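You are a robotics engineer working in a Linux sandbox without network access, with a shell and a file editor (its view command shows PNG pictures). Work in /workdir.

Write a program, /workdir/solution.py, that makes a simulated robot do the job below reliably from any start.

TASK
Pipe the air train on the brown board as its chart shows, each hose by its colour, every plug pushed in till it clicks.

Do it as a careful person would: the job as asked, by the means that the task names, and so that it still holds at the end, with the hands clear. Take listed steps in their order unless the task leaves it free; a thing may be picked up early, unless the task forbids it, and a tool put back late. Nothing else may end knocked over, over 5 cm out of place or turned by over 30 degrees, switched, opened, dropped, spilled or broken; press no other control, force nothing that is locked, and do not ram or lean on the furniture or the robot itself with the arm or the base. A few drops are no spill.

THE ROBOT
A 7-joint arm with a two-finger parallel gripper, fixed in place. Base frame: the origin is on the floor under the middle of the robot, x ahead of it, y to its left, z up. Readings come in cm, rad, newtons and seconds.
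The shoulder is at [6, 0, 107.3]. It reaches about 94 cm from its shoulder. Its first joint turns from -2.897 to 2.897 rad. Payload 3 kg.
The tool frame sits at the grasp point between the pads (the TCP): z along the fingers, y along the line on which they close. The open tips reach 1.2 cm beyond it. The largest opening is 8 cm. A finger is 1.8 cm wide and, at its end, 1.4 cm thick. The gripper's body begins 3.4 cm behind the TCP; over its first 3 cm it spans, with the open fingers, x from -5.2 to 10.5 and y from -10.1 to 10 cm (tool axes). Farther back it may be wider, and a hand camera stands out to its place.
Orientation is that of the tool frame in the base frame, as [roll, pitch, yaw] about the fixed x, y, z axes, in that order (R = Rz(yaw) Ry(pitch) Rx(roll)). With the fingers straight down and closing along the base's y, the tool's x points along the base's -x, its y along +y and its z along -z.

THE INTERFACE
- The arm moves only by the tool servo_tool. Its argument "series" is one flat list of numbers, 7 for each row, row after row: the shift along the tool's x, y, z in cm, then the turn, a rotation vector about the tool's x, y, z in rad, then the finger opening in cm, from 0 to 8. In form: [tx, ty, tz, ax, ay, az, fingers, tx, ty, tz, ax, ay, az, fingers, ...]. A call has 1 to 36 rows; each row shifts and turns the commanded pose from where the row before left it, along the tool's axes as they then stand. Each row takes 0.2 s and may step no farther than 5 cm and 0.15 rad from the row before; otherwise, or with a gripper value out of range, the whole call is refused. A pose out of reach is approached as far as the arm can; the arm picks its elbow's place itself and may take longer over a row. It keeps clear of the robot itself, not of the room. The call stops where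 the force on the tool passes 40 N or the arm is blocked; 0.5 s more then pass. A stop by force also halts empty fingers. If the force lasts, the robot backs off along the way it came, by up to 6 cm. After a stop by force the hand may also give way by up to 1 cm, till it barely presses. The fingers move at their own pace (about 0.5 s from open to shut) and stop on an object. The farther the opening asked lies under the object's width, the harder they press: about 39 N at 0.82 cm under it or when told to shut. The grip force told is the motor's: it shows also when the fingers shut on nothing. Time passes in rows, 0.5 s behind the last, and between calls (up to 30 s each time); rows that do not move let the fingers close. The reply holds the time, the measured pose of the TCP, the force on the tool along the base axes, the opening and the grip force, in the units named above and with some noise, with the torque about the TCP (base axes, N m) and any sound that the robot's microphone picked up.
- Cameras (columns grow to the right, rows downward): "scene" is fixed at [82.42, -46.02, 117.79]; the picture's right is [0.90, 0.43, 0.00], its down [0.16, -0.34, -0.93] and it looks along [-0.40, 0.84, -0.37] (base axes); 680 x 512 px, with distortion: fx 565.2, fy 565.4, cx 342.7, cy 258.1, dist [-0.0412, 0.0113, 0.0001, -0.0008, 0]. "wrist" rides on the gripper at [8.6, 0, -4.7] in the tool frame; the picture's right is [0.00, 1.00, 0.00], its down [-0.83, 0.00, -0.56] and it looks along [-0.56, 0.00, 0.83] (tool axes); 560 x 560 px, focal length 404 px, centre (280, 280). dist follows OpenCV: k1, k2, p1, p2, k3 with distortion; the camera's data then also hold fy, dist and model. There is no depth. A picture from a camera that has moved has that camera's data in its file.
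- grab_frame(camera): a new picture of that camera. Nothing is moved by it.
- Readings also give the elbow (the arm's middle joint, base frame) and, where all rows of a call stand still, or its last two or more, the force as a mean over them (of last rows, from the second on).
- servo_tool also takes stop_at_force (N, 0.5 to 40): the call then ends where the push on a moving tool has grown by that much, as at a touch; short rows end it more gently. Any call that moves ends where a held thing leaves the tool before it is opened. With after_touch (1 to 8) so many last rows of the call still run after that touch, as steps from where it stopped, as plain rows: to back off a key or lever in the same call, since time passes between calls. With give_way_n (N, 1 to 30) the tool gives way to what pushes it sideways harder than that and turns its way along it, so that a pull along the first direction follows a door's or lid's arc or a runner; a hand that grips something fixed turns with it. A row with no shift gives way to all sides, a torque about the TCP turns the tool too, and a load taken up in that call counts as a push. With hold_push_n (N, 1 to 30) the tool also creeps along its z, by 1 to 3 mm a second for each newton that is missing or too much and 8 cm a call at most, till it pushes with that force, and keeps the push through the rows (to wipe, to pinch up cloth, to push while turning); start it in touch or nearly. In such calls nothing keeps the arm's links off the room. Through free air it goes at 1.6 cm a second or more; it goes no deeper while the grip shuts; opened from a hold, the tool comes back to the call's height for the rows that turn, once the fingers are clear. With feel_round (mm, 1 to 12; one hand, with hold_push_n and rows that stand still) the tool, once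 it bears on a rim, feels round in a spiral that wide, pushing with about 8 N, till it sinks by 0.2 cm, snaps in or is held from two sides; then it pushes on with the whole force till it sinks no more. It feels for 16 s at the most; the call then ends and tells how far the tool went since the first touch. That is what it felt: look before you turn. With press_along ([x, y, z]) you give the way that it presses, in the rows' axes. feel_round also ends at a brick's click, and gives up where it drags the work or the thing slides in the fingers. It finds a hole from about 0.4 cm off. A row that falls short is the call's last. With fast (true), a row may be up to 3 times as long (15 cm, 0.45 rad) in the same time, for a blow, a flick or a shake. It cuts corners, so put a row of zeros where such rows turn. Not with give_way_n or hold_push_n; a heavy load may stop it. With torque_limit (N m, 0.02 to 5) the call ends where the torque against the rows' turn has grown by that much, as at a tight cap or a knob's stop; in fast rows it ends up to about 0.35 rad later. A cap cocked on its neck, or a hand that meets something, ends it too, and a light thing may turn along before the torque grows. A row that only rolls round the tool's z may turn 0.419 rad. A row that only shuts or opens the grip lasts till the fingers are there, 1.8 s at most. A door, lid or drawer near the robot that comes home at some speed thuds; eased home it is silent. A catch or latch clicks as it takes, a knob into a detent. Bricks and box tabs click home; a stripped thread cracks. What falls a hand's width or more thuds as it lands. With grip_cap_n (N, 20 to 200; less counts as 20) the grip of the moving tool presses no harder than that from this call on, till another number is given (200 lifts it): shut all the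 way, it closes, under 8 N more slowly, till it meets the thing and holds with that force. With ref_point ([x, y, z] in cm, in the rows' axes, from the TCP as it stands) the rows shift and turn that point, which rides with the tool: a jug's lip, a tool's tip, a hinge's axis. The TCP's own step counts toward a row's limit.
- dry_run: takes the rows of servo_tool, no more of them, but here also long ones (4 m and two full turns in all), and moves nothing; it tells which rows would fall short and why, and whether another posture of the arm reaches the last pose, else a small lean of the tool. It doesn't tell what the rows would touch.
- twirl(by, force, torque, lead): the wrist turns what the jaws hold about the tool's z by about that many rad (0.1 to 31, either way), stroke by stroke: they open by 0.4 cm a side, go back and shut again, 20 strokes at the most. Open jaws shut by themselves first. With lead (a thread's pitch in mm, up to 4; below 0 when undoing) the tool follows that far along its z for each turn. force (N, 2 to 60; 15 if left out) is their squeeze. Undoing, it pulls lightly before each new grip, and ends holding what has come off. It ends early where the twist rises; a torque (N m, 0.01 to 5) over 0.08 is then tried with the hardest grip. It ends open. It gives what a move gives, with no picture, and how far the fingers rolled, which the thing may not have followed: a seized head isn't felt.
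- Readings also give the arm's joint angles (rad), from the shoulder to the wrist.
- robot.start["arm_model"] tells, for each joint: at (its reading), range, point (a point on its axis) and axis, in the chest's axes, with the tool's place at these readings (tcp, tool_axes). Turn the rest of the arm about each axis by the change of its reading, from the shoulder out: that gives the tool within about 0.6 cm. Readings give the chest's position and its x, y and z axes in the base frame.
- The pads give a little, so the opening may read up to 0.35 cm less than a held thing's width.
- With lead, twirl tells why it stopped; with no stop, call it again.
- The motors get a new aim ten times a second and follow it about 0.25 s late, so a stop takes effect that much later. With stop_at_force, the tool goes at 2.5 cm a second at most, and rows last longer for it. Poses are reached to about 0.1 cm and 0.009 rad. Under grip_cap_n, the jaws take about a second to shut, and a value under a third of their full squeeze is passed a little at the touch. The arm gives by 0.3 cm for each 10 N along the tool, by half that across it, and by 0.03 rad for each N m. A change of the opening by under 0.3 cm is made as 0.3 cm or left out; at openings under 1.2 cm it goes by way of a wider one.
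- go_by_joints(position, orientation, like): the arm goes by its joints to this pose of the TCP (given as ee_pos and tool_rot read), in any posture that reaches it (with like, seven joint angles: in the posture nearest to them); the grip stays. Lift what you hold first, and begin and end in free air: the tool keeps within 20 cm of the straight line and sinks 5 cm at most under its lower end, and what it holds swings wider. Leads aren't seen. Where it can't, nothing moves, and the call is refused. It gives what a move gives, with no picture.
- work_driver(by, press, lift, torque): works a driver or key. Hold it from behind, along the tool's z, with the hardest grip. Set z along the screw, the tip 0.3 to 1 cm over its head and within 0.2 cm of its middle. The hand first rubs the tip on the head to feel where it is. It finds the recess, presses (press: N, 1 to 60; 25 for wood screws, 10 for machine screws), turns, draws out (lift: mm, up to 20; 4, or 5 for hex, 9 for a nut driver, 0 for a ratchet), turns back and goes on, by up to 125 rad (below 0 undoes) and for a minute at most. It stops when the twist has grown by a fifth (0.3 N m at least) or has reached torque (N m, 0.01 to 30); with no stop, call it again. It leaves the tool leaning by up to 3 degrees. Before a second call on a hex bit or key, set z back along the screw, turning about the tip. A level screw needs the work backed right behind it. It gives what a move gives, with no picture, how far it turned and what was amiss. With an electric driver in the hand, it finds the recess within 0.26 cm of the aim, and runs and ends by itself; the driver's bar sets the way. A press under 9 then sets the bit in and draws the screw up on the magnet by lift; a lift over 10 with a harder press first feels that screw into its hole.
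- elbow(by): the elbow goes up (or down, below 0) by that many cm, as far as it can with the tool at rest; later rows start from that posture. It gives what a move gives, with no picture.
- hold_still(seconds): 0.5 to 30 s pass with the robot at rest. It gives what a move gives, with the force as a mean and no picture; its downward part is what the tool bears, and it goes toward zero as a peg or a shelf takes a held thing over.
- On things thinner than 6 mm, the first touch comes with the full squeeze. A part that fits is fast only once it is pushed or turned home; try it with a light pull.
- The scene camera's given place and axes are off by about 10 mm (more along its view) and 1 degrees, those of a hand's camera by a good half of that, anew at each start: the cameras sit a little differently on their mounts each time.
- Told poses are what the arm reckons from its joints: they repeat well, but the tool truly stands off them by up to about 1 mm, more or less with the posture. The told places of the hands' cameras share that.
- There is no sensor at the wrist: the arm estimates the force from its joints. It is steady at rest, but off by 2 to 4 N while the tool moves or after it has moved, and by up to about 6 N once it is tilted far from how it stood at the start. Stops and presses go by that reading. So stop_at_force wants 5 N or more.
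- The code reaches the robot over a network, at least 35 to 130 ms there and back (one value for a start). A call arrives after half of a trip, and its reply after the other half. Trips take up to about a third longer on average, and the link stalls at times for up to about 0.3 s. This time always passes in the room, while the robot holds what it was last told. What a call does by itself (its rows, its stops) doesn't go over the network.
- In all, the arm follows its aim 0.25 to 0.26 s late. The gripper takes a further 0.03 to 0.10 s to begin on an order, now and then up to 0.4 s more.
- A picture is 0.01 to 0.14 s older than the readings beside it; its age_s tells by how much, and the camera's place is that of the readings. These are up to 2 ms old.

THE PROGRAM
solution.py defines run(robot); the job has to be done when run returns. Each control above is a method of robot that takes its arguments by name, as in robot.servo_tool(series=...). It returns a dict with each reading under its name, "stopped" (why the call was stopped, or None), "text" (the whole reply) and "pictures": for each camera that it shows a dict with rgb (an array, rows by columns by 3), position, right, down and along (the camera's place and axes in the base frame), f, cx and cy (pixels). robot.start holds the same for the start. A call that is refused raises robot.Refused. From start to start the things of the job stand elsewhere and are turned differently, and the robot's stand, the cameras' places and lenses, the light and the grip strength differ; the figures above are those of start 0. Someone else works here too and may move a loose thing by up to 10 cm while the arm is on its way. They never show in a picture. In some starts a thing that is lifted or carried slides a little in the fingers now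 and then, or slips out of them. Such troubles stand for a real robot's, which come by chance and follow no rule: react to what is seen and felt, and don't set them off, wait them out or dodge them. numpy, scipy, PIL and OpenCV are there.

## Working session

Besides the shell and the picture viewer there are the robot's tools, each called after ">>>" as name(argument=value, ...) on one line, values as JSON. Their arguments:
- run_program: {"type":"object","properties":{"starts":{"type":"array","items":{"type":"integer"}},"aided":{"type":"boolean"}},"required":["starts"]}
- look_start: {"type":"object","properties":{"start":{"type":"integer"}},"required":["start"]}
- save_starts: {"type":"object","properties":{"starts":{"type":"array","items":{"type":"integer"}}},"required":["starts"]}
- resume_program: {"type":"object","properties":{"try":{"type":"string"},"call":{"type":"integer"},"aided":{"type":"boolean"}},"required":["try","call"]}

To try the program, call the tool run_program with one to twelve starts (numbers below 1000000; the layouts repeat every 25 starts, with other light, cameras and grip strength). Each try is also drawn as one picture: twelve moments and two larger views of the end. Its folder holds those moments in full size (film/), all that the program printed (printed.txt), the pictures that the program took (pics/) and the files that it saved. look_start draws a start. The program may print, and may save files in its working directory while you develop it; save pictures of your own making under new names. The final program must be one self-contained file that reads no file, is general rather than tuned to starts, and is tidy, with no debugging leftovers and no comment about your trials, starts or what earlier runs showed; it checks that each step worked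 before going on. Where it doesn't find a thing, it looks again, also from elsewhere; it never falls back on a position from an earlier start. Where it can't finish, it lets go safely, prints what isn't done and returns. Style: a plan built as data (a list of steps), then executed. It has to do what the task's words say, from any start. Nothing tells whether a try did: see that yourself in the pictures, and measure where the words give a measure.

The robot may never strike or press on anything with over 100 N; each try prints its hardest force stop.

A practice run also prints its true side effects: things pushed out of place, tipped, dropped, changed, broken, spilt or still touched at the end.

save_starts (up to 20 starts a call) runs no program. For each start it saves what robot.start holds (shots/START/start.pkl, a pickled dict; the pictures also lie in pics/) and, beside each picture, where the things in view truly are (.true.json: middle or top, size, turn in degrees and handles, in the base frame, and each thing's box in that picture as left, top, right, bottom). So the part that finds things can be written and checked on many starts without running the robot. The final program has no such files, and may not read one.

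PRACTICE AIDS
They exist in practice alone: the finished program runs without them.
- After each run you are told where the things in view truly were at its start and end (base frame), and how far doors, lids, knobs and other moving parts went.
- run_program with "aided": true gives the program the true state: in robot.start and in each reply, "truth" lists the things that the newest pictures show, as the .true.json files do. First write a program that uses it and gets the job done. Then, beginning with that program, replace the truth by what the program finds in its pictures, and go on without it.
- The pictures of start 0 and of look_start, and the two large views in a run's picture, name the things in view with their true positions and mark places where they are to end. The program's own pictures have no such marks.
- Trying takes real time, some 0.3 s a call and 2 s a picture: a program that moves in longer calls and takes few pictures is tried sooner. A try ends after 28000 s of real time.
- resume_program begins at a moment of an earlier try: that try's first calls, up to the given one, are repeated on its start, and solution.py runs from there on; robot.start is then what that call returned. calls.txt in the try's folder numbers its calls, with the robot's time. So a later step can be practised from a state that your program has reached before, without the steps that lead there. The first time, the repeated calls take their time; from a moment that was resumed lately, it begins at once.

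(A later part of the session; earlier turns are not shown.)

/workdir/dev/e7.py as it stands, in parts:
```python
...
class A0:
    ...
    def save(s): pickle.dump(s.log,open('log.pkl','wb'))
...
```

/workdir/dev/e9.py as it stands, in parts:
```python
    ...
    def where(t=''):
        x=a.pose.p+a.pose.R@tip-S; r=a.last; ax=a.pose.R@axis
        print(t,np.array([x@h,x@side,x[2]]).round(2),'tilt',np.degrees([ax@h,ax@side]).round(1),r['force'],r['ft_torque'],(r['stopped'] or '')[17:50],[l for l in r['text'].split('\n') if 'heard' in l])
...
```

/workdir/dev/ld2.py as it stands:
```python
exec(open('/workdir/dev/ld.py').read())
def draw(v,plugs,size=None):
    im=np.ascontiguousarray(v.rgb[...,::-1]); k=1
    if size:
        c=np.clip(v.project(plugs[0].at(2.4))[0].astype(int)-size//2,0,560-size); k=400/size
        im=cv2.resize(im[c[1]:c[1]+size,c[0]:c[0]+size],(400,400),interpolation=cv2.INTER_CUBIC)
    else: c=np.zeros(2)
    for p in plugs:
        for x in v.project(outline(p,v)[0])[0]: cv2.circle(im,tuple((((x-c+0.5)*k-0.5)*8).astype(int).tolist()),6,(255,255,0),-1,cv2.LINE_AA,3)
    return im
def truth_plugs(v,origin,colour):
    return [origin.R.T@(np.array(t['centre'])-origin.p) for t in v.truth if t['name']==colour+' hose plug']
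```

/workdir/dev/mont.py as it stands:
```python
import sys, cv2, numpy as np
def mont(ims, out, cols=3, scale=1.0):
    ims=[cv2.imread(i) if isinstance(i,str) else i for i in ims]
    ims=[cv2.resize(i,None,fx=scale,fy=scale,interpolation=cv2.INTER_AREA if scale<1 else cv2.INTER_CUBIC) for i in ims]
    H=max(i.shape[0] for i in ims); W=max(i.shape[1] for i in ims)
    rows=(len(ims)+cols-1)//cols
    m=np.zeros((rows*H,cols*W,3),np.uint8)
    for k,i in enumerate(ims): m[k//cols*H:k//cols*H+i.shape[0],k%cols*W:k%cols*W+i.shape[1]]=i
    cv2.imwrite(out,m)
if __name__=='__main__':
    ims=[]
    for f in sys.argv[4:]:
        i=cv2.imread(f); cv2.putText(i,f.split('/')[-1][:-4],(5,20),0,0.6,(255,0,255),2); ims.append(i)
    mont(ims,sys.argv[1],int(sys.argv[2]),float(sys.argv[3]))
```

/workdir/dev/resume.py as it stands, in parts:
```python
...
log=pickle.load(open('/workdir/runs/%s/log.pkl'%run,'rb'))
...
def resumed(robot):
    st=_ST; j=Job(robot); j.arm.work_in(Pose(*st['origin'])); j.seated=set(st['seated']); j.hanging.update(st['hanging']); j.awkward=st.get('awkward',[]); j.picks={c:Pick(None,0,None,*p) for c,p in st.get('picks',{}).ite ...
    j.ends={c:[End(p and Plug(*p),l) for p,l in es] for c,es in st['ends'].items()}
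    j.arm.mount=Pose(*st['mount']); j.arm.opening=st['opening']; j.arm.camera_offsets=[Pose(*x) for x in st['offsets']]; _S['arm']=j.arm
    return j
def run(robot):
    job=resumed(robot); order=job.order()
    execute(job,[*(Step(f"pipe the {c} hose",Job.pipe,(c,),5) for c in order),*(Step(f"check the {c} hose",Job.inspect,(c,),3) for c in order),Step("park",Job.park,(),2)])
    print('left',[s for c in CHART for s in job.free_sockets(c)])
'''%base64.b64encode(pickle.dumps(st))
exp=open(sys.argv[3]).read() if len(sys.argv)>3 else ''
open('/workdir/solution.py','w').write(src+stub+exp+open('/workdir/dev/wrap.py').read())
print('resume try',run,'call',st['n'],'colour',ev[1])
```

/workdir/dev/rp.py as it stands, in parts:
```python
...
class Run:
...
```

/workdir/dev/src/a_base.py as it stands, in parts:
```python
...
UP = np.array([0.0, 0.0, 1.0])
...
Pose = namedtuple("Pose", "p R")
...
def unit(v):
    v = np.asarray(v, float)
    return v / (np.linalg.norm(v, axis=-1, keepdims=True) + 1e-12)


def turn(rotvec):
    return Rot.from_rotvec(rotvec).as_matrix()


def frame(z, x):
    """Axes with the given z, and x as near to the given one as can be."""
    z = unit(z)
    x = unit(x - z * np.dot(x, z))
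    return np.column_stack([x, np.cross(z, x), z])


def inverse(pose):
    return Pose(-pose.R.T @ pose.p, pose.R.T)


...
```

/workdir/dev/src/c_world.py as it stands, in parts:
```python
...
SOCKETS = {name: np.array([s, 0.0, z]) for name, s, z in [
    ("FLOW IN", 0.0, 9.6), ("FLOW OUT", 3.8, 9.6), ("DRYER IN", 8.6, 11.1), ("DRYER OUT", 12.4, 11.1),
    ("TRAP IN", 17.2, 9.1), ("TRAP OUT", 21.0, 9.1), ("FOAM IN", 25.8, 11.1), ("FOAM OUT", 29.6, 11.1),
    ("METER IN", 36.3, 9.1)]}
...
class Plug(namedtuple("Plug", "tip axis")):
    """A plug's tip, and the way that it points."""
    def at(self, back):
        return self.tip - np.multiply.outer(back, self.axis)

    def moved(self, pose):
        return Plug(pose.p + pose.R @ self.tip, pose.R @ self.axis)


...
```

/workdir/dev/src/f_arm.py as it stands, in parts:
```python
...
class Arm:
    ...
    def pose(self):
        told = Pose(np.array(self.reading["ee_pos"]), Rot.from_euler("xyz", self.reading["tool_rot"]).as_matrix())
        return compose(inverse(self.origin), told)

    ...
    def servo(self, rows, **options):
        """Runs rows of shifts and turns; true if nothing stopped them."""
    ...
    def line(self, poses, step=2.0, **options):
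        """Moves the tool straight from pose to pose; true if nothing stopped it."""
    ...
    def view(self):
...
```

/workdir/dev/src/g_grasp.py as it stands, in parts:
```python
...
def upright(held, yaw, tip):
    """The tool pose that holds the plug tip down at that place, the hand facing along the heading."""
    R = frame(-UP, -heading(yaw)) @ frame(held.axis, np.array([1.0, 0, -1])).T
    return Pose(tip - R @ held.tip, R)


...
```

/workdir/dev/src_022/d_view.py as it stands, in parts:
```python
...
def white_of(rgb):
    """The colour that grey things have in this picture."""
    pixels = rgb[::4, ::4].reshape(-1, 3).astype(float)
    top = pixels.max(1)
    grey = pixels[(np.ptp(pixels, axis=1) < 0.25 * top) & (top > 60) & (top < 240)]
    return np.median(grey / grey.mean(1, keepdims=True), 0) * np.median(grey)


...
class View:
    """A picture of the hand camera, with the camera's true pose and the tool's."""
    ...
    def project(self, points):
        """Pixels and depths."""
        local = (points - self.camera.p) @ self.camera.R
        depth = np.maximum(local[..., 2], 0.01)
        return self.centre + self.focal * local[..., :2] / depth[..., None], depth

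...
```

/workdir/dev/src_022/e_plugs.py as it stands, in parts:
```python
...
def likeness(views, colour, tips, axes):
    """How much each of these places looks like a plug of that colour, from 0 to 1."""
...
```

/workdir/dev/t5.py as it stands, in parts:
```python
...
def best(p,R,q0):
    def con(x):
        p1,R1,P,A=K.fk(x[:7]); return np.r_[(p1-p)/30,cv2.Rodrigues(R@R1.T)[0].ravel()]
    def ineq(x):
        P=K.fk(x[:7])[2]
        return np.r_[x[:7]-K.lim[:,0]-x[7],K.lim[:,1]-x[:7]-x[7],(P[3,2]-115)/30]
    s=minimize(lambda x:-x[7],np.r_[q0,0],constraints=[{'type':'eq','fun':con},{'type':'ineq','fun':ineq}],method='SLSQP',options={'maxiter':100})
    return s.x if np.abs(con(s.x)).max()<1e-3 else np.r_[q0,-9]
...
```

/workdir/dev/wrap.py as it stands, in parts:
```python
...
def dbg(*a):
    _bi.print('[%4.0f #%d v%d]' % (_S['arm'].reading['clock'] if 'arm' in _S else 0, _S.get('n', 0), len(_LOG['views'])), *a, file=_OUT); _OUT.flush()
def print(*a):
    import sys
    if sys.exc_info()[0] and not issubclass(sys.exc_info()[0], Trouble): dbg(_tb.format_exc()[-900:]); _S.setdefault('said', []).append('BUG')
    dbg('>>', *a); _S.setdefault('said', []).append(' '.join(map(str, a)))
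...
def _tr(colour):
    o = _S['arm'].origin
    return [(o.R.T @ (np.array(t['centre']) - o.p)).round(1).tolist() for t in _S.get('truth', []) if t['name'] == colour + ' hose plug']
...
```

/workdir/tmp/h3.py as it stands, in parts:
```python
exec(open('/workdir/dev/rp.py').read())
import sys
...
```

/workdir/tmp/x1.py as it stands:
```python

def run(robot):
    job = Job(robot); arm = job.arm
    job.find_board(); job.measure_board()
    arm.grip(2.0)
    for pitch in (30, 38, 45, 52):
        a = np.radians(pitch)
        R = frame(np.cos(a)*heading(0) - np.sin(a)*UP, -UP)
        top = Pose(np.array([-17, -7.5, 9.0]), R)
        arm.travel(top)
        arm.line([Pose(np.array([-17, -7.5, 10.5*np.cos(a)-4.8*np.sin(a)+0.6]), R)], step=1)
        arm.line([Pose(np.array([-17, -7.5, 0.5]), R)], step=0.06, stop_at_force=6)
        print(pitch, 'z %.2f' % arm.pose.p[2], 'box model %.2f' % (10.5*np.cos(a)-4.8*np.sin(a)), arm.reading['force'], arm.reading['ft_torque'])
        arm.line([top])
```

View /workdir/tmp/m.png

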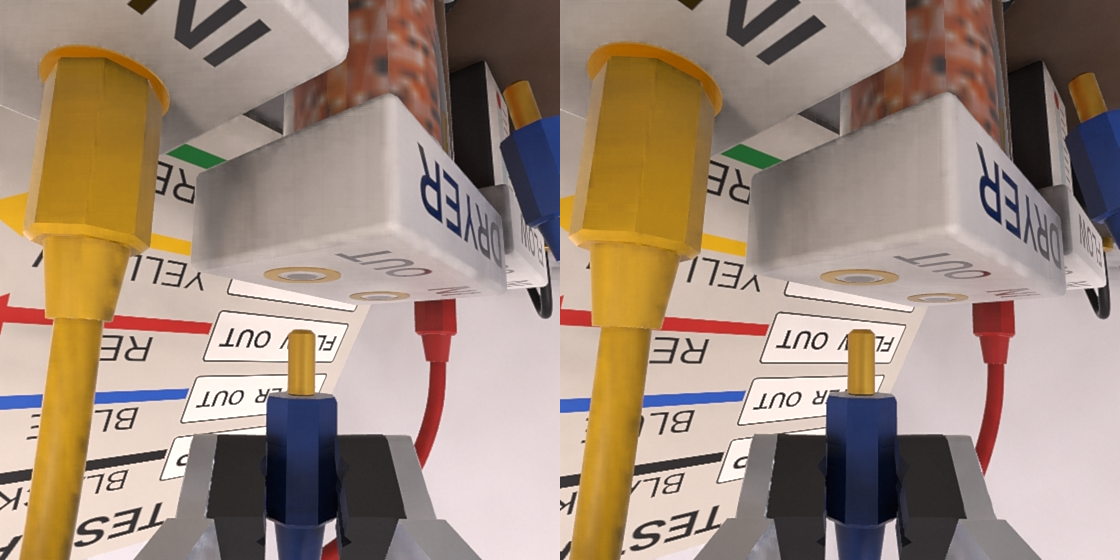

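```bash
cd /workdir; sed -i "s/j.picks={c:Pick(None,0,None,\*p) for c,p in st.get('picks',{}).items()}/j.picks={p[0]:Pick(None,0,None,*p) for c,p in st.get('picks',{}).items()}/" dev/resume.py
python - <<'E'
import pickle,numpy as np
l=pickle.load(open('/workdir/runs/024_start9/log.pkl','rb'))
e=[e for e in l['events'] if e[0]=='held' and e[2]==65][0]
open('/workdir/tmp/x1.py','w').write('''
def run(robot):
    job=resumed(robot); arm=job.arm; arm.opening=0.0
    held=Plug(np.array(%r),np.array(%r)); face=SOCKETS["DRYER OUT"]; yaw=np.radians(50)
    def say(n):
        t=arm.reading["text"]
        dbg(n,'tip',held.moved(arm.pose).tip-face,'F',arm.origin.R.T@arm.reading["force"],'T',arm.origin.R.T@arm.reading["ft_torque"],arm.reading["stopped"],'|',t[:400].replace("\\n"," ") if n[0]=='f' else '')
    def press(rows,force,**o): arm.servo(rows,hold_push_n=force,press_along=(-UP@arm.pose.R).tolist(),**o)
    say('start')
    for _ in range(2): arm.line([upright(held,yaw,face+0.3*UP)],step=0.5); say('over')
    arm.line([upright(held,yaw,face-0.7*UP)],step=0.12,stop_at_force=8); say('touch')
    arm.view(); say('view'); dbg(_tr("blue"),_tr("yellow"))
    press([np.zeros(6)]*4,12,feel_round=4); say('feel')
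    arm.view(); say('view'); dbg(_tr("blue"),_tr("yellow")); robot.grab_frame(camera="scene")
    press([np.zeros(6)]*6,24); say('press')
    arm.view(); say('view'); dbg(_tr("blue"),_tr("yellow"))
'''%(e[4][0].tolist(),e[4][1].tolist()))
E
python dev/resume.py 024_start9 59 tmp/x1.py
```

```text
resume try 024_start9 call 304 colour blue
```

>>> resume_program(try="024_start9", call=339, aided=true)

```text
start 9: the program ran to its end; ended at 485 s after 12 calls; force stops 0; side effects: at blue a is still touched; at blue hose is still touched; at yellow hose is still touched; at green hose is still touched; picture: runs/025_start9/film.png
truly, at the start (base frame, cm): blue air hose middle [70.8, 9.1, 74.4]; blue hose plug middle [61.9, 1.2, 74.7], turned -66.0 degrees; blue hose plug middle [60.2, 5.7, 74.7], turned -68.0 degrees; red air hose middle [26.1, 36.3, 74.4]; red hose plug middle [36.7, 31.0, 74.7], turned 45.0 degrees; red hose plug middle [33.1, 27.7, 74.7], turned 44.0 degrees; yellow air hose middle [47.5, 15.4, 74.4]; yellow hose plug middle [38.1, 22.7, 74.7], turned -146.0 degrees; yellow hose plug middle [42.2, 25.2, 74.7], turned -147.0 degrees; green air hose middle [81.5, 6.6, 74.4]; green hose plug middle [72.8, -1.4, 74.7], turned -66.0 degrees; green hose plug middle [71.0, 3.1, 74.7], turned -66.0 degrees; black air hose middle [25.2, 60.7, 76.9]; black hose plug middle [11.8, 57.0, 74.7], turned -57.0 degrees; air train chart middle [58.1, 54.1, 87.3], turned -37.0 degrees
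truly, at the end (base frame, cm): blue air hose middle [40.0, 36.2, 92.9]; blue hose plug middle [47.4, 38.0, 86.8], turned 96.0 degrees; blue hose plug middle [41.0, 36.5, 79.3], turned 98.0 degrees; red air hose middle [52.1, 39.3, 93.3]; red hose plug middle [57.0, 28.8, 86.1], turned 99.0 degrees; red hose plug middle [41.5, 44.2, 84.6], turned 75.0 degrees; yellow air hose middle [55.9, 33.4, 95.4]; yellow hose plug middle [59.7, 26.1, 86.1], turned 95.0 degrees; yellow hose plug middle [50.9, 34.9, 84.1], turned 95.0 degrees; green air hose middle [59.9, 29.6, 93.5]; green hose plug middle [64.3, 21.3, 84.7], turned 95.0 degrees; green hose plug middle [53.6, 32.1, 84.1], turned 91.0 degrees; black air hose middle [25.2, 60.7, 76.9]; black hose plug middle [11.8, 57.0, 74.7], turned -57.0 degrees; air train chart middle [58.1, 54.1, 87.3], turned -37.0 degrees
```

```bash
cd /workdir; cut -c1-600 runs/025_start9/dbg.txt; ls runs/025_start9/pics; python dev/mont.py tmp/m.png 3 0.8 runs/025_start9/pics/*_wrist.png
```

```text
[ 466 #0 v0] start tip [-0.1  -0.04  1.19] F [-0.57 -4.81  1.8 ] T [-0.01 -0.12 -0.2 ] None | 
[ 467 #1 v0] over tip [0.06 0.05 0.52] F [-1.7  -2.12  6.2 ] T [-0.17 -0.49 -0.18] None | 
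[ 468 #2 v0] over tip [0.07 0.1  0.34] F [-1.63 -1.34  3.  ] T [ 0.05 -0.33 -0.03] None | 
[ 468 #3 v0]    ! servo_tool [] stopped in row 7: the force on the tool changed by as much as was asked; the commanded pose now lies on the ro [-1.5, 1.3, 2.1] w 1.39
[ 470 #3 v0] touch tip [0.12 0.09 0.08] F [-1.98 -0.14  2.1 ] T [ 0.11 -0.21 -0.1 ] stopped in row 7: the force on the tool changed by as much as was asked; the commanded pose now lies on the row's line, as far along as the tool got | 
[ 471 #5 v1] view tip [0.06 0.08 0.08] F [-1.77 -2.33  3.9 ] T [ 0.23 -0.35 -0.26] None | 
[ 471 #5 v1] [[12.4, 0.1, 13.5], [7.9, -3.9, 7.2]] [[29.6, -0.1, 12.1], [17.3, 0.0, 10.1]]
[ 481 #6 v1] feel tip [ 0.26 -0.38 -0.14] F [-0.85 -4.53  5.6 ] T [-0.01  0.33  0.03] stopped in row 4: it sank and bears again, or is held from two sides; the commanded pose is now the measured one | clock: 480.7 ee_pos: [47.44, 36.86, 88.33] tool_rot: [-3.068, 0.791, -1.408] force: [-3.8, -2.6, 5.6] mean force: [-0.26, 1.74, 8.33] ft_torque: [0.22, 0.24, 0.03] opening: 1.39 grip_force: 39.4 joint angles: [-0.815, 1.283, 1.232, 2.323, -1.241, 0.365, -0.513] elbow: [33.0, -17.31, 113.6] joints allow a turn about the tool's z of: [4.363, -3.142] the tool went since the first touch: [-0.23, -0.5
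[ 482 #8 v2] view tip [ 0.25 -0.38 -0.14] F [-0.78  1.06  1.6 ] T [-0.06  0.05  0.11] None | 
[ 482 #8 v2] [[12.5, -0.3, 13.3], [8.8, -5.7, 6.0]] [[29.6, 0.0, 12.1], [17.1, 0.0, 10.1]]
[ 484 #10 v2] press tip [ 0.21 -0.29 -0.65] F [-2.76  3.04 23.7 ] T [-0.1  -0.21  0.06] None | 
[ 485 #12 v3] view tip [ 0.22 -0.3  -0.65] F [-2.69  2.83 24.  ] T [-0.09 -0.21  0.04] None | 
[ 485 #12 v3] [[12.4, -0.3, 12.8], [9.0, -5.8, 5.3]] [[29.6, 0.0, 12.1], [17.1, 0.0, 10.1]]
385_wrist.json
385_wrist.png
389_wrist.json
389_wrist.png
390_scene.json
390_scene.png
393_wrist.json
393_wrist.png
```

```bash
cd /workdir; ls runs | tr '\n' ' '; cat > tmp/ds.py <<'E'
exec(open('/workdir/dev/rp.py').read())
D=[]
for d in sorted(glob.glob('/workdir/runs/02[0-4]_*')):
  if not os.path.exists(d+'/log.pkl'): continue
  R=Run(d)
  for e in R.log['events']:
    if e[0]!='held' or len(e)<5: continue
    x=R.log['views'][e[2]]
    if not x['truth']: continue
    tool=Pose(*x['tool']); o=Pose(*x['origin'])
    T=[t for t in x['truth'] if t['name']==e[1]+' hose plug']
    if not T: continue
    c=[((o.R.T@(np.array(t['centre'])-o.p))-tool.p)@tool.R for t in T]; i=np.argmin([np.linalg.norm(y) for y in c])
    D.append(dict(name=os.path.basename(d)[1:].replace('_start',':')+':%d'%e[2],file=R.files[e[2]],colour=e[1],x={k:x[k] for k in('camera','tool','opening','f')},exp=e[3],held=e[4],centre=c[i],tilt=T[i].get('tilt',0)))
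pickle.dump(D,open('/workdir/tmp/ds.pkl','wb')); print(len(D))
from collections import Counter
print(Counter(d['name'].rsplit(':',1)[0] for d in D))
E
python tmp/ds.py; python - <<'E'
exec(open('/workdir/dev/rp.py').read())
D=pickle.load(open('/workdir/tmp/ds.pkl','rb'))
sel=[d for d in D if d['colour']=='black'][::4][:8]+[d for d in D if d['x']['opening']>1.44][::4][:8]
ims=[]
for d in sel:
    im=cv2.resize(cv2.imread(d['file'])[300:560,215:345],None,fx=1.6,fy=1.6,interpolation=cv2.INTER_CUBIC); cv2.putText(im,d['name']+' %.2f'%d['x']['opening'],(2,15),0,0.5,(0,0,255),1); ims.append(im)
cv2.imwrite("/workdir/tmp/m.png",np.vstack([np.hstack(ims[i:i+8]) for i in range(0,len(ims),8)]))
E
```

```text
002_start1 004_start0 005_start0 006_start0 007_start0 008_start0 008_start1 008_start2 008_start3 009_start10 009_start12 009_start13 009_start14 009_start4 009_start6 009_start8 010_start0 011_start0 012_start0 013_start0 014_start0 015_start0 016_start0 017_start0 018_start0 018_start2 018_start3 019_start2 020_start0 020_start2 020_start3 020_start5 021_start2 022_start1 022_start10 022_start4 022_start6 023_start12 024_start11 024_start13 024_start14 024_start7 024_start8 024_start9 025_start9 436
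Counter({'24:11': 45, '22:10': 43, '22:4': 35, '20:2': 32, '20:3': 30, '24:13': 30, '24:7': 30, '24:8': 30, '24:9': 30, '24:14': 29, '22:1': 27, '22:6': 27, '20:0': 24, '20:5': 24})
```

View /workdir/tmp/m.png

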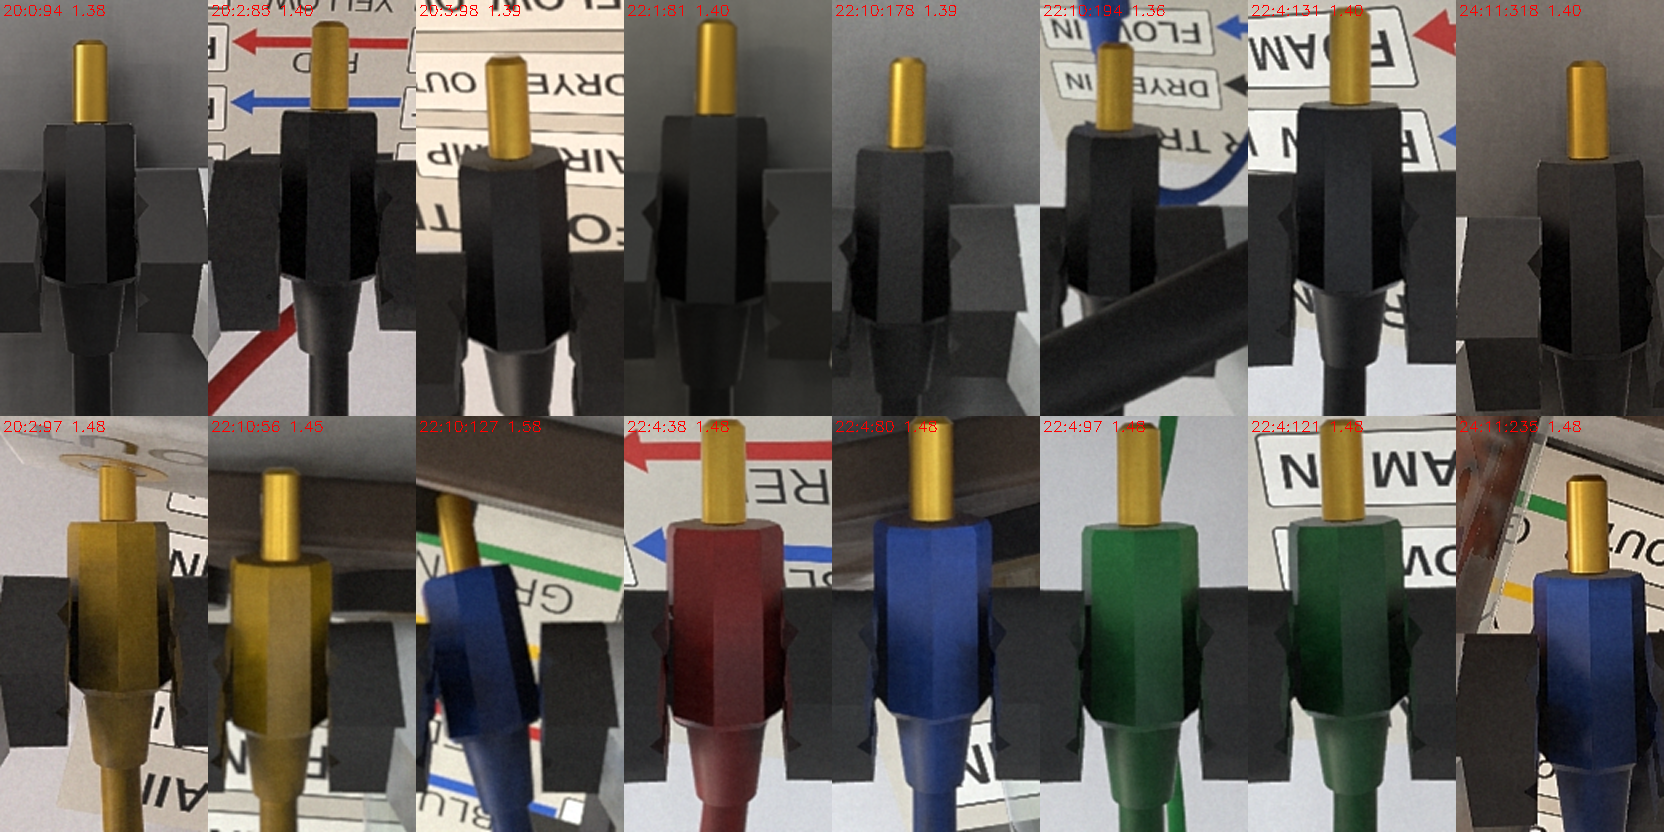

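```bash
cd /workdir; cat > tmp/ih.py <<'E'
exec(open('/workdir/dev/rp.py').read())
import time,sys
np.set_printoptions(precision=2,suppress=True,linewidth=200)
D=pickle.load(open('/workdir/tmp/ds.pkl','rb'))
def mkview(d):
    x=d['x']; return View(dict(rgb=cv2.imread(d['file'])[...,::-1].copy(),f=x['f'],cx=280.,cy=280.),Pose(*x['camera']),Pose(*x['tool']),x['opening'])
P=dict(tip=0.0,tipr=0.2,root=1.4,front=1.41,fr=0.72,back=3.73,br=0.74,pin=0.275,body=0.745,c=0.03,blur=0.8,floor=0.06)
def edges(P):
    def arc(back,r,a,b,open_,hidden,r2=None):
        s=np.linspace(a,b,5); return np.c_[np.full(5,back),s,open_*np.sqrt(r*r-s*s),hidden*np.sqrt((r2 or r)**2-s*s)]
    def flank(b0,b1,r0,r1): return np.c_[np.linspace(b0,b1,5),np.linspace(r0,r1,5),np.zeros((5,2))]
    rims=[arc(P['tip'],P['tipr'],-0.13,0.13,-1,1),arc(P['root'],P['pin'],-0.18,0.18,1,1,P['fr']),
          *(arc(P['front'],P['fr'],0.36*s,0.6*s,-1,1) for s in(-1,1)),
          arc(P['back'],P['br'],-0.25,0.25,1,1),*(arc(P['back'],P['br'],0.35*s,0.62*s,1,1) for s in(-1,1))]
    fl=[flank(b0,b1,s*r0,s*r1) for s in(-1,1) for b0,b1,r0,r1 in[(0.15,0.65,P['pin'],P['pin']),(0.7,1.15,P['pin'],P['pin']),(1.7,2.2,P['body'],P['body']),(4.1,4.6,0.47,0.41)]]
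    return np.array(rims+fl),np.array([1]*len(rims)+[0]*len(fl)),np.array([1.5,1.5,1,1,1,0.7,0.7]+[0.6,0.6,0.6,0.4]*2)
def slopes(view,blur,floor):
    L=np.log(cv2.GaussianBlur(view.rgb.astype(np.float32),(0,0),blur)/white_of(view.rgb).astype(np.float32)+np.float32(floor))
    return np.gradient(L,axis=(1,0))
def sharpness(view,G,tips,axes,E,c,detail=False):
    S,kind,w=E
    toward=view.camera.p-tips+1.4*axes; facing=(toward*axes).sum(1)
    side=unit(np.cross(axes,toward)); near=np.cross(side,axes)
    nn=np.where(facing[:,None,None]>0,S[...,2],S[...,3])
    pts=tips[:,None,None]-S[...,:1]*axes[:,None,None]+S[...,1:2]*side[:,None,None]+nn[...,None]*near[:,None,None]
    uv=view.project(pts)[0].astype(np.float32)
    out=np.zeros(uv.shape[:2])
    for k in(0,1):
        g=cv2.remap(G[k],uv[:,kind==k].reshape(len(uv),-1,2),None,cv2.INTER_LINEAR).reshape(len(uv),-1,5,3)
        out[:,kind==k]=np.linalg.norm(np.median(g,2) if P.get('med') else g.mean(2),axis=-1)
    if detail: return out,uv
    return np.log(out+c)@w
def fit(view,expected,P,seed=0):
    E=edges(P); ex=expected.moved(view.tool)
    ray=unit(ex.at(2.4)-view.camera.p); B=frame(ex.axis,ray)
    def mk(x):
        axes=unit(ex.axis+x[:,3:]@B[:,:2].T); mid=ex.at(2.4)+x[:,:3]@np.array([ray,B[:,1],ex.axis])
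        return mid+2.4*axes,axes
    rnd=np.random.default_rng(seed); wide=np.array([0.35,0.08,0.6,0.15,0.04]); fine=np.array([0.2,0.05,0.05,0.07,0.025])
    x=rnd.normal(0,wide,(4000,5))*rnd.choice([0.4,1,1.5],(4000,1)); x[0]=0
    for i,scale in enumerate(0.7**np.arange(9)):
        G=slopes(view,max(P['blur'],2.0*scale),P['floor']) if 2*scale/0.7>P['blur'] else G
        sc=sharpness(view,G,*mk(x),E,P['c']*min(1,P['blur']/2/scale))-P.get('prior',0.5)*np.log1p((x/[0.15,0.12,0.2,0.05,0.03])**2).sum(1)
        top=np.argsort(-sc)[:max(5,int(60*scale))]; best=x[top]; s=sc[top[0]]
        x=np.vstack([best,best[rnd.integers(len(best),size=1200)]+rnd.normal(0,fine*scale,(1200,5))])
    t,a=mk(best.mean(0,keepdims=True) if np.ptp(best[:,2])<0.05 else best[:1]); return Plug(t[0],a[0]),s,sharpness(view,G,t,a,E,0,True)
def evaluate(D,P,jolt=0):
    out=[]
    for i,d in enumerate(D):
        v=mkview(d); ex=Plug(*d['exp']); ex=Plug(ex.tip*[1,0,1],unit(ex.axis*[1,0,1]))
        if jolt:
            r=np.random.default_rng(i); a=turn([0,r.uniform(-.25,.25),0])@ex.axis; ex=Plug(ex.at(3.2)+r.uniform(-.6,.6,3)*[1,0,1]+3.2*a,a)
        p,s,(g,uv)=fit(v,ex,P); h=p.moved(inverse(v.tool)); B=frame(h.axis,np.array([1.,0,-1]))
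        tilt=np.degrees(np.arccos(-p.axis[2])); old=Plug(*d['held'])
        out.append([*((h.at(2.4)-d['centre'])@B),tilt-d['tilt'],d['tilt'],s,((old.at(2.4)-d['centre'])@B)[0],np.degrees(np.arctan2(h.axis[2],h.axis[0])-np.arctan2(old.axis[2],old.axis[0])),np.degrees(np.arccos(-(v.tool.R@old.axis)[2]))-d['tilt'],likeness([v],d['colour'],*p)[0]])
    return np.array(out)
def report(o):
    big=o[:,4]>8
    print('median',np.median(o[:,:3],0),'mad',1.48*np.median(np.abs(o[:,:3]-np.median(o[:,:3],0)),0),'tilt(signed) med %.1f mad %.1f'%(np.median(o[big,3]),1.48*np.median(np.abs(o[big,3]-np.median(o[big,3])))),'dth %.1f mad %.1f'%(np.median(o[:,7]),1.48*np.median(np.abs(o[:,7]-np.median(o[:,7])))),'bad',((np.abs(o[:,0])>0.3)|(np.abs(o[:,3])>4)|(np.abs(o[:,2])>0.35)).sum(),'of',len(o))
E
cat > tmp/i1.py <<'E'
exec(open('/workdir/tmp/ih.py').read())
S=D[::4]; t=time.time(); o=evaluate(S,P); print(time.time()-t); report(o)
for d,r in zip(S,o):
    if abs(r[0])>0.3 or abs(r[3])>4 or abs(r[2])>0.35: print(d['name'],d['colour'],r)
E
python tmp/i1.py
```

```text
27.078804969787598
median [-0.04  0.03 -0.02] mad [0.09 0.07 0.06] tilt(signed) med -0.3 mad 1.8 dth 0.6 mad 1.4 bad 2 of 109
22:10:70 green [-0.3   0.1  -0.07  2.2  14.   -9.8  -0.24  4.92 -2.73  0.89]
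24:11:129 yellow [ -3.55   0.09   0.98   3.71   2.   -25.11  -3.61  -0.24   0.74   0.7 ]
```

```bash
cd /workdir; cat > tmp/i2.py <<'E'
exec(open('/workdir/tmp/ih.py').read())
cv2.setNumThreads(1)
j=int(sys.argv[1]); o=evaluate(D,P,j); np.save('/workdir/tmp/o%d.npy'%j,o); report(o)
for d,r in zip(D,o):
    if abs(r[0])>0.3 or abs(r[3])>4 or abs(r[2])>0.35 or r[5]<-19: print(d['name'],d['colour'],r)
print(np.percentile(o[:,5],[1,5,25,50,75,95]),np.percentile(o[:,9],[1,5,25,50]))
E
export OMP_NUM_THREADS=1; python tmp/i2.py 0 > tmp/a0.txt & python tmp/i2.py 1 > tmp/a1.txt; wait; cat tmp/a0.txt; echo; head -40 tmp/a1.txt
```

```text
median [-0.05  0.02 -0.03] mad [0.09 0.07 0.06] tilt(signed) med -0.5 mad 1.5 dth 0.8 mad 1.4 bad 8 of 436
20:3:35 yellow [ -0.07  -0.12   0.01  -2.54  91.   -19.07   0.09  -0.21  -2.75   0.93]
20:3:82 green [ -0.06  -0.09   0.01   0.05  98.   -19.33  -0.11  -1.39  -1.34   0.84]
20:5:69 green [ -0.13   0.05  -0.05  -1.51  90.   -20.57   0.17   0.53  -0.95   0.95]
20:5:117 black [ -0.18   0.09  -0.21  -4.16   5.   -10.76  -0.2   -1.05  -4.56   0.9 ]
22:10:70 green [-0.3   0.1  -0.07  2.2  14.   -9.8  -0.24  4.92 -2.73  0.89]
22:10:157 blue [ -0.07   0.03   0.04  -1.15  99.   -19.68   0.17  -0.76  -1.91   0.93]
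22:10:183 black [ -0.12   0.13  -0.11  -4.18  90.   -17.57   0.01   4.8    0.63   0.81]
22:4:80 blue [ -0.23   0.01  -0.14  -8.21  22.   -15.58  -0.21   7.31  -2.42   0.94]
22:4:96 green [ -0.18  -0.15  -0.13  -4.38  66.   -18.14  -0.21   2.61  -1.49   0.92]
22:4:139 red [ -0.86  -0.04  -0.34   3.75   2.   -21.72  -0.22   6.8    0.29   0.73]
22:6:71 blue [ -0.06   0.    -0.04  -2.87  88.   -19.33   0.79 -10.54 -12.43   0.9 ]
24:11:129 yellow [ -3.55   0.09   0.98   3.71   2.   -25.11  -3.61  -0.24   0.74   0.7 ]
24:11:228 blue [ -0.14  -0.01   0.16   0.74  91.   -19.1   -0.07   0.18   1.12   0.94]
24:14:63 green [ -0.02   0.03  -0.05  -1.49  89.   -19.56   0.17  -0.31  -1.8    0.9 ]
24:14:140 blue [ -0.09   0.07   0.01  -0.12  97.   -20.26   0.01   1.52   1.3    0.95]
24:7:57 blue [  0.05   0.14   0.     0.73  93.   -19.39  -0.    -2.99  -2.26   0.95]
24:9:84 black [ -0.09  -0.02  -0.02  -4.47  90.   -18.41   0.02   5.16   0.69   0.92]
[-19.64 -18.05 -14.07 -11.88 -10.31  -8.7 ] [0.75 0.83 0.89 0.92]

median [-0.07  0.02 -0.03] mad [0.09 0.07 0.07] tilt(signed) med -0.6 mad 2.4 dth 1.2 mad 2.7 bad 49 of 436
20:0:28 red [ -0.02  -0.08  -0.11   4.03  10.   -11.14   0.05   3.7    0.11   0.94]
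20:0:44 yellow [  0.01  -0.04  -0.06   4.31   0.   -13.31   0.09   4.29   0.02   0.93]
20:0:53 green [  0.12   0.01  -0.    -7.78  89.   -19.22   0.05   6.45  -1.4    0.94]
20:2:35 yellow [  0.03   0.05  -0.04  -4.84  90.   -15.88   0.06   4.56  -0.28   0.95]
20:2:84 black [ -0.08   0.13  -0.07  -6.58  91.   -15.19   0.08   6.39  -0.19   0.86]
20:2:109 green [ -0.04   0.01  -0.13   7.63   0.   -15.86   0.31   7.29   0.34   0.74]
20:2:132 blue [ -0.04   0.03  -0.11   6.59  91.   -19.74   0.1   -7.74  -1.     0.94]
20:3:22 red [  0.02   0.06  -0.03   4.19   1.   -12.53  -0.06   5.5   -0.58   0.93]
20:3:35 yellow [ -0.12  -0.12  -0.03   0.57  91.   -20.23   0.1   -3.32  -2.75   0.93]
20:3:37 yellow [ -0.06  -0.01  -0.09   7.5    3.   -14.51   0.14 -10.64  -2.84   0.9 ]
20:3:69 blue [ -0.04   0.01  -0.17   6.48   3.   -13.29   0.01  -9.43  -2.71   0.89]
20:3:82 green [ -0.03  -0.1    0.     7.2   98.   -20.47  -0.12  -8.55  -1.34   0.84]
20:3:84 green [  0.04  -0.04  -0.05   7.88   2.   -13.72  -0.05  -9.92  -1.77   0.84]
20:5:23 red [  0.05  -0.04   0.02   5.13   1.   -11.02   0.36   5.55  -0.31   0.92]
20:5:37 yellow [ -0.09   0.07  -0.21   5.88   1.   -11.58   0.33   6.32  -0.39   0.93]
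20:5:69 green [ -0.14   0.05  -0.07   0.61  90.   -20.95   0.17  -1.61  -0.95   0.95]
20:5:117 black [ -0.18   0.1   -0.21  -4.21   5.   -13.09  -0.2   -0.99  -4.56   0.9 ]
20:5:158 blue [ -0.08   0.    -0.01   1.97  90.   -19.69   0.35  -0.51   1.46   0.95]
22:1:53 green [ -0.08   0.1    0.02  -0.91  87.   -19.71   0.13   1.65   0.73   0.94]
22:1:67 blue [ -0.14   0.14   0.08   1.14  91.   -19.04   0.1   -2.6   -1.46   0.94]
22:10:63 green [ -0.07   0.09  -0.18  -4.21  90.   -19.71   0.19   3.7   -0.5    0.94]
22:10:70 green [ -0.37   0.1   -0.07   2.31  14.   -10.05  -0.24   5.04  -2.73   0.9 ]
22:10:82 blue [ -0.23  -0.01  -0.13   4.42   0.   -14.04  -0.01   4.48   0.15   0.93]
22:10:116 blue [ -0.35   0.03  -0.1    2.91   3.   -13.26   0.04  -6.04  -2.71   0.94]
22:10:137 blue [  0.07   0.18  -0.08 -11.86  91.   -19.43  -0.02  10.13  -1.73   0.94]
22:10:157 blue [ -0.11   0.03   0.02   4.2   99.   -21.71   0.17  -6.11  -1.91   0.91]
22:10:178 black [ -0.01   0.08  -0.04  -0.99  91.   -20.31   0.03   0.56  -0.43   0.89]
22:10:183 black [ -0.12   0.13  -0.11  -4.18  90.   -19.99   0.01   4.8    0.63   0.81]
22:10:184 black [ -0.27   0.13  -0.08   7.11   2.   -14.38  -0.03  -9.11  -1.77   0.91]
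22:10:195 black [ -0.1    0.11  -0.09   1.35   3.   -19.78   0.17  -4.14  -2.74   0.94]
22:4:96 green [ -0.1   -0.15  -0.12  -3.58  66.   -19.81  -0.21   1.81  -1.49   0.93]
22:4:114 green [  0.13  -0.16   0.07   7.88   3.   -15.73   0.32 -10.64  -2.74   0.9 ]
22:4:119 green [ -0.23  -0.02  -0.18  -5.1   30.   -16.18   0.02   7.02  -0.14   0.94]
22:4:120 green [  0.13   0.08   0.08  13.68   2.   -14.59  -0.02 -15.48  -0.96   0.93]
22:4:139 red [  0.23   0.19   2.17   3.96   2.   -23.08  -0.3   -4.79   0.29   0.58]
22:6:71 blue [ -0.09   0.    -0.04  -2.38  88.   -20.04   0.79 -11.06 -12.43   0.9 ]
22:6:91 black [ -0.02   0.04  -0.05   5.73   0.   -10.32   0.02   5.66   0.33   0.86]
24:11:110 yellow [  0.04  -0.17   0.08  -1.62  90.   -21.03   0.07   0.35  -1.28   0.92]
24:11:129 yellow [ -2.93  -0.4   -0.77  16.39   2.   -23.97  -3.36 -18.12   0.74   0.58]
```

```bash
cd /workdir; python - <<'E'
s=open('tmp/ih.py').read()
s=s.replace("""        axes=unit(ex.axis+x[:,3:]@B[:,:2].T); mid=ex.at(2.4)+x[:,:3]@np.array([ray,B[:,1],ex.axis])
        return mid+2.4*axes,axes""","""        axes=unit(ex.axis+x[:,3:]@B[:,:2].T); mid=ex.at(2.4)+x[:,:3]@np.array([ray,B[:,1],ex.axis])-0.74*x[:,3:4]*ex.axis
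        return mid+2.4*axes,axes""")
s=s.replace("for i,scale in enumerate(0.7**np.arange(9)):","for i,scale in enumerate(P.get('rate',0.7)**np.arange(P.get('its',9))):").replace("fine=np.array([0.2,0.05,0.05,0.07,0.025])","fine=np.array(P.get('fine',[0.2,0.05,0.05,0.07,0.025]))")
open('tmp/ih.py','w').write(s)
E
cat > tmp/i3.py <<'E'
exec(open('/workdir/tmp/ih.py').read())
cv2.setNumThreads(1)
for a in sys.argv[1:]:
    Q=dict(P,**eval('dict(%s)'%a)); P.update(med=Q.get('med')); o=evaluate(D[::4],Q,1); print(a,end=': '); report(o); sys.stdout.flush()
E
export OMP_NUM_THREADS=1; python tmp/i3.py "" "prior=0.1" "prior=0.1,rate=0.8,its=14,fine=[.25,.04,.04,.12,.02]" "prior=0.1,c=0.1,rate=0.8,its=14,fine=[.25,.04,.04,.12,.02]"  > tmp/a0.txt & python tmp/i3.py "prior=0.25" "prior=0.1,blur=1.2" "prior=0.1,c=0.01" "prior=0.1,floor=0.2,c=0.02" "prior=0.1,med=1" > tmp/a1.txt; wait; cat tmp/a0.txt tmp/a1.txt
```

```text
: median [-0.07  0.03 -0.03] mad [0.1  0.07 0.07] tilt(signed) med -0.6 mad 3.5 dth 0.3 mad 4.0 bad 22 of 109
prior=0.1: median [-0.07  0.03 -0.02] mad [0.1  0.07 0.06] tilt(signed) med -0.6 mad 2.3 dth 1.2 mad 2.6 bad 7 of 109
prior=0.1,rate=0.8,its=14,fine=[.25,.04,.04,.12,.02]: median [-0.07  0.03 -0.02] mad [0.1  0.07 0.06] tilt(signed) med -0.5 mad 2.5 dth 1.1 mad 2.5 bad 9 of 109
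prior=0.1,c=0.1,rate=0.8,its=14,fine=[.25,.04,.04,.12,.02]: median [-0.07  0.03 -0.02] mad [0.1  0.07 0.06] tilt(signed) med -0.4 mad 2.2 dth 1.3 mad 2.2 bad 8 of 109
prior=0.25: median [-0.07  0.03 -0.02] mad [0.1  0.07 0.07] tilt(signed) med -0.6 mad 2.8 dth 1.0 mad 2.8 bad 13 of 109
prior=0.1,blur=1.2: median [-0.09  0.02 -0.02] mad [0.1  0.07 0.07] tilt(signed) med -0.7 mad 3.1 dth 1.4 mad 2.5 bad 12 of 109
prior=0.1,c=0.01: median [-0.07  0.03 -0.02] mad [0.1  0.07 0.06] tilt(signed) med -0.7 mad 2.4 dth 1.1 mad 2.5 bad 10 of 109
prior=0.1,floor=0.2,c=0.02: median [-0.04  0.03 -0.02] mad [0.1  0.07 0.07] tilt(signed) med -0.8 mad 2.3 dth 1.7 mad 2.3 bad 7 of 109
prior=0.1,med=1: median [-0.06  0.03 -0.03] mad [0.08 0.07 0.06] tilt(signed) med -0.2 mad 2.0 dth 0.7 mad 2.4 bad 13 of 109
```

```bash
cd /workdir; cat > tmp/i4.py <<'E'
exec(open('/workdir/tmp/ih.py').read())
Q=dict(P,prior=0.1); ims=[]
for n in sys.argv[1:]:
    d=[d for d in D if d['name']==n][0]; v=mkview(d); ex=Plug(*d['exp']); ex=Plug(ex.tip*[1,0,1],unit(ex.axis*[1,0,1]))
    p,s,(g,uv)=fit(v,ex,Q); im=np.ascontiguousarray(v.rgb[...,::-1]); c=np.array([uv[0,:,:,0].mean()-40,uv[0,:,:,1].min()-8]).astype(int)
    im=cv2.resize((255*(im[c[1]:c[1]+195,c[0]:c[0]+80]/255)**0.6).astype(np.uint8),None,fx=4,fy=4,interpolation=cv2.INTER_CUBIC)
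    for x in uv[0].reshape(-1,2): cv2.circle(im,tuple((((x-c+0.5)*4-0.5)*8).astype(int).tolist()),8,(255,255,0),-1,cv2.LINE_AA,3)
    cv2.putText(im,n+' %.0f/%d'%(np.degrees(np.arccos(-p.axis[2])),d['tilt']),(2,15),0,0.6,(0,0,255),1); ims.append(cv2.copyMakeBorder(im,0,780-len(im),0,0,0))
cv2.imwrite('/workdir/tmp/m.png',np.hstack(ims))
E
python tmp/i4.py 22:10:183 22:4:80 20:0:53 20:3:37 22:10:70
```

```text
(no output)
```

View /workdir/tmp/m.png

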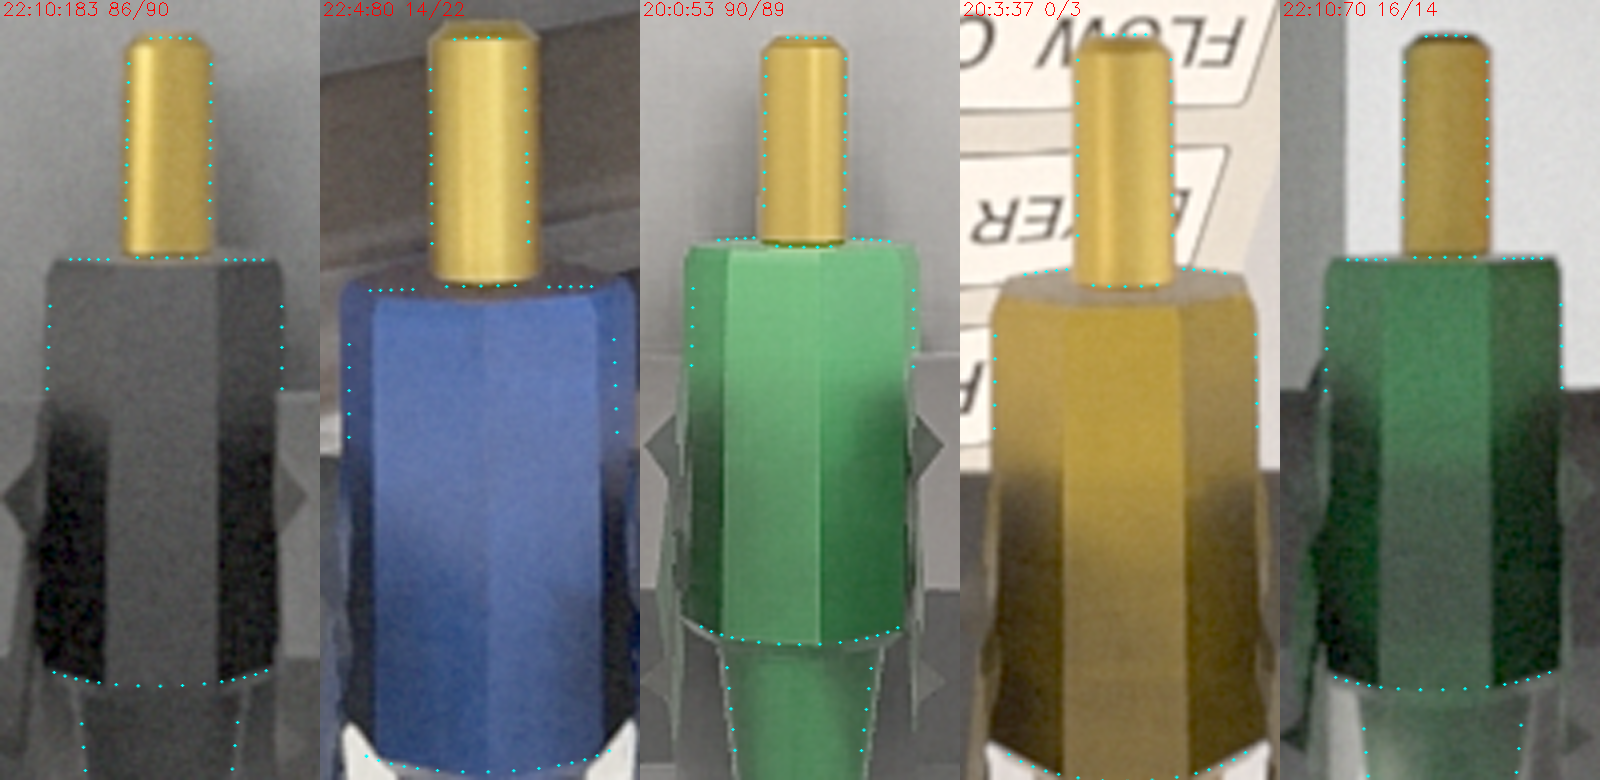

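```bash
cd /workdir; python - <<'E'
s=open('tmp/ih.py').read()
s=s.replace("""    fl=[flank""","""    rims+=[arc(P['near'],P['fr'],a,b,1,1) for a,b in[(-0.6,-0.35),(0.35,0.6)]]
    fl=[flank""").replace("[1.5,1.5,1,1,1,0.7,0.7]+[0.6,0.6,0.6,0.4]*2","[P['wt'],P['wr'],P['wf'],P['wf'],1,0.7,0.7,P['wn'],P['wn']]+[P['wp'],P['wp'],P['wb'],0.4]*2")
s=s.replace("floor=0.06)","floor=0.06,near=1.44,wt=1.5,wr=1.5,wf=1,wn=0,wp=0.6,wb=0.6,grey=0,greyb=0)")
s=s.replace("        out[:,kind==k]=np.linalg.norm(np.median(g,2) if P.get('med') else g.mean(2),axis=-1)","""        g=g.mean(2); br=(S[kind==k,0,0]<1.405)[:,None]
        out[:,kind==k]=np.linalg.norm(g-np.where(br,P['grey'],P['greyb'])*g.mean(-1,keepdims=True),axis=-1)""")
open('tmp/ih.py','w').write(s)
E
cat > tmp/i3.py <<'E'
exec(open('/workdir/tmp/ih.py').read())
cv2.setNumThreads(1)
def oldtilt(d): return np.degrees(np.arccos(-(d['x']['tool'][1]@d['held'][1])[2]))
S=[d for d in D if d['tilt']<=1 and oldtilt(d)<1][::2]; P0=dict(P,prior=0.1,its=8)
for a in sys.argv[1:]:
    P.update(P0); P.update(eval('dict(%s)'%a)); o=evaluate(S,P,1); e=o[:,7]-np.median(o[:,7]); x=o[:,0]-np.median(o[:,0])
    print(a,': n',len(o),'dth med %.1f rms %.2f p90 %.1f max %.1f'%(np.median(o[:,7]),e.std(),np.percentile(abs(e),90),abs(e).max()),'across med %.2f rms %.3f'%(np.median(o[:,0]),x.std())); sys.stdout.flush()
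E
export OMP_NUM_THREADS=1; python tmp/i3.py "" "grey=0.7" "grey=0.7,wn=0.5" "grey=0.7,wn=1" "grey=0.7,greyb=0.5" "grey=0.7,floor=0.2,c=0.02" "grey=0.7,blur=0.6" > tmp/a0.txt & python tmp/i3.py "wn=0.5" "grey=1" "grey=0.7,wp=0.2,wb=0.2" "grey=0.7,wp=1.5" "grey=0.7,wf=0.4,wn=0.4" "grey=0.7,wt=3,wr=3" "grey=0.7,wf=2" > tmp/a1.txt; wait; cat tmp/a0.txt tmp/a1.txt
```

```text
 : n 71 dth med 1.8 rms 2.40 p90 3.3 max 9.9 across med -0.07 rms 0.091
grey=0.7 : n 71 dth med 0.6 rms 2.48 p90 3.5 max 11.1 across med -0.12 rms 0.089
grey=0.7,wn=0.5 : n 71 dth med 1.6 rms 1.45 p90 2.5 max 4.8 across med -0.09 rms 0.086
grey=0.7,wn=1 : n 71 dth med 1.7 rms 1.37 p90 2.2 max 4.6 across med -0.09 rms 0.085
grey=0.7,greyb=0.5 : n 71 dth med 0.6 rms 2.62 p90 3.7 max 10.8 across med -0.13 rms 0.087
grey=0.7,floor=0.2,c=0.02 : n 71 dth med 0.9 rms 2.24 p90 3.3 max 10.8 across med -0.08 rms 0.088
grey=0.7,blur=0.6 : n 71 dth med 0.2 rms 2.46 p90 3.9 max 10.4 across med -0.11 rms 0.087
wn=0.5 : n 71 dth med 1.9 rms 1.36 p90 2.2 max 5.1 across med -0.06 rms 0.087
grey=1 : n 71 dth med 0.6 rms 2.64 p90 3.7 max 10.9 across med -0.12 rms 0.087
grey=0.7,wp=0.2,wb=0.2 : n 71 dth med 0.7 rms 2.50 p90 3.5 max 10.9 across med -0.12 rms 0.087
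grey=0.7,wp=1.5 : n 71 dth med 0.6 rms 2.62 p90 3.5 max 10.8 across med -0.11 rms 0.088
grey=0.7,wf=0.4,wn=0.4 : n 71 dth med 1.4 rms 1.38 p90 2.7 max 4.7 across med -0.09 rms 0.088
grey=0.7,wt=3,wr=3 : n 71 dth med 0.7 rms 2.81 p90 4.1 max 10.7 across med -0.12 rms 0.090
grey=0.7,wf=2 : n 71 dth med 0.7 rms 2.57 p90 3.7 max 11.0 across med -0.12 rms 0.085
```

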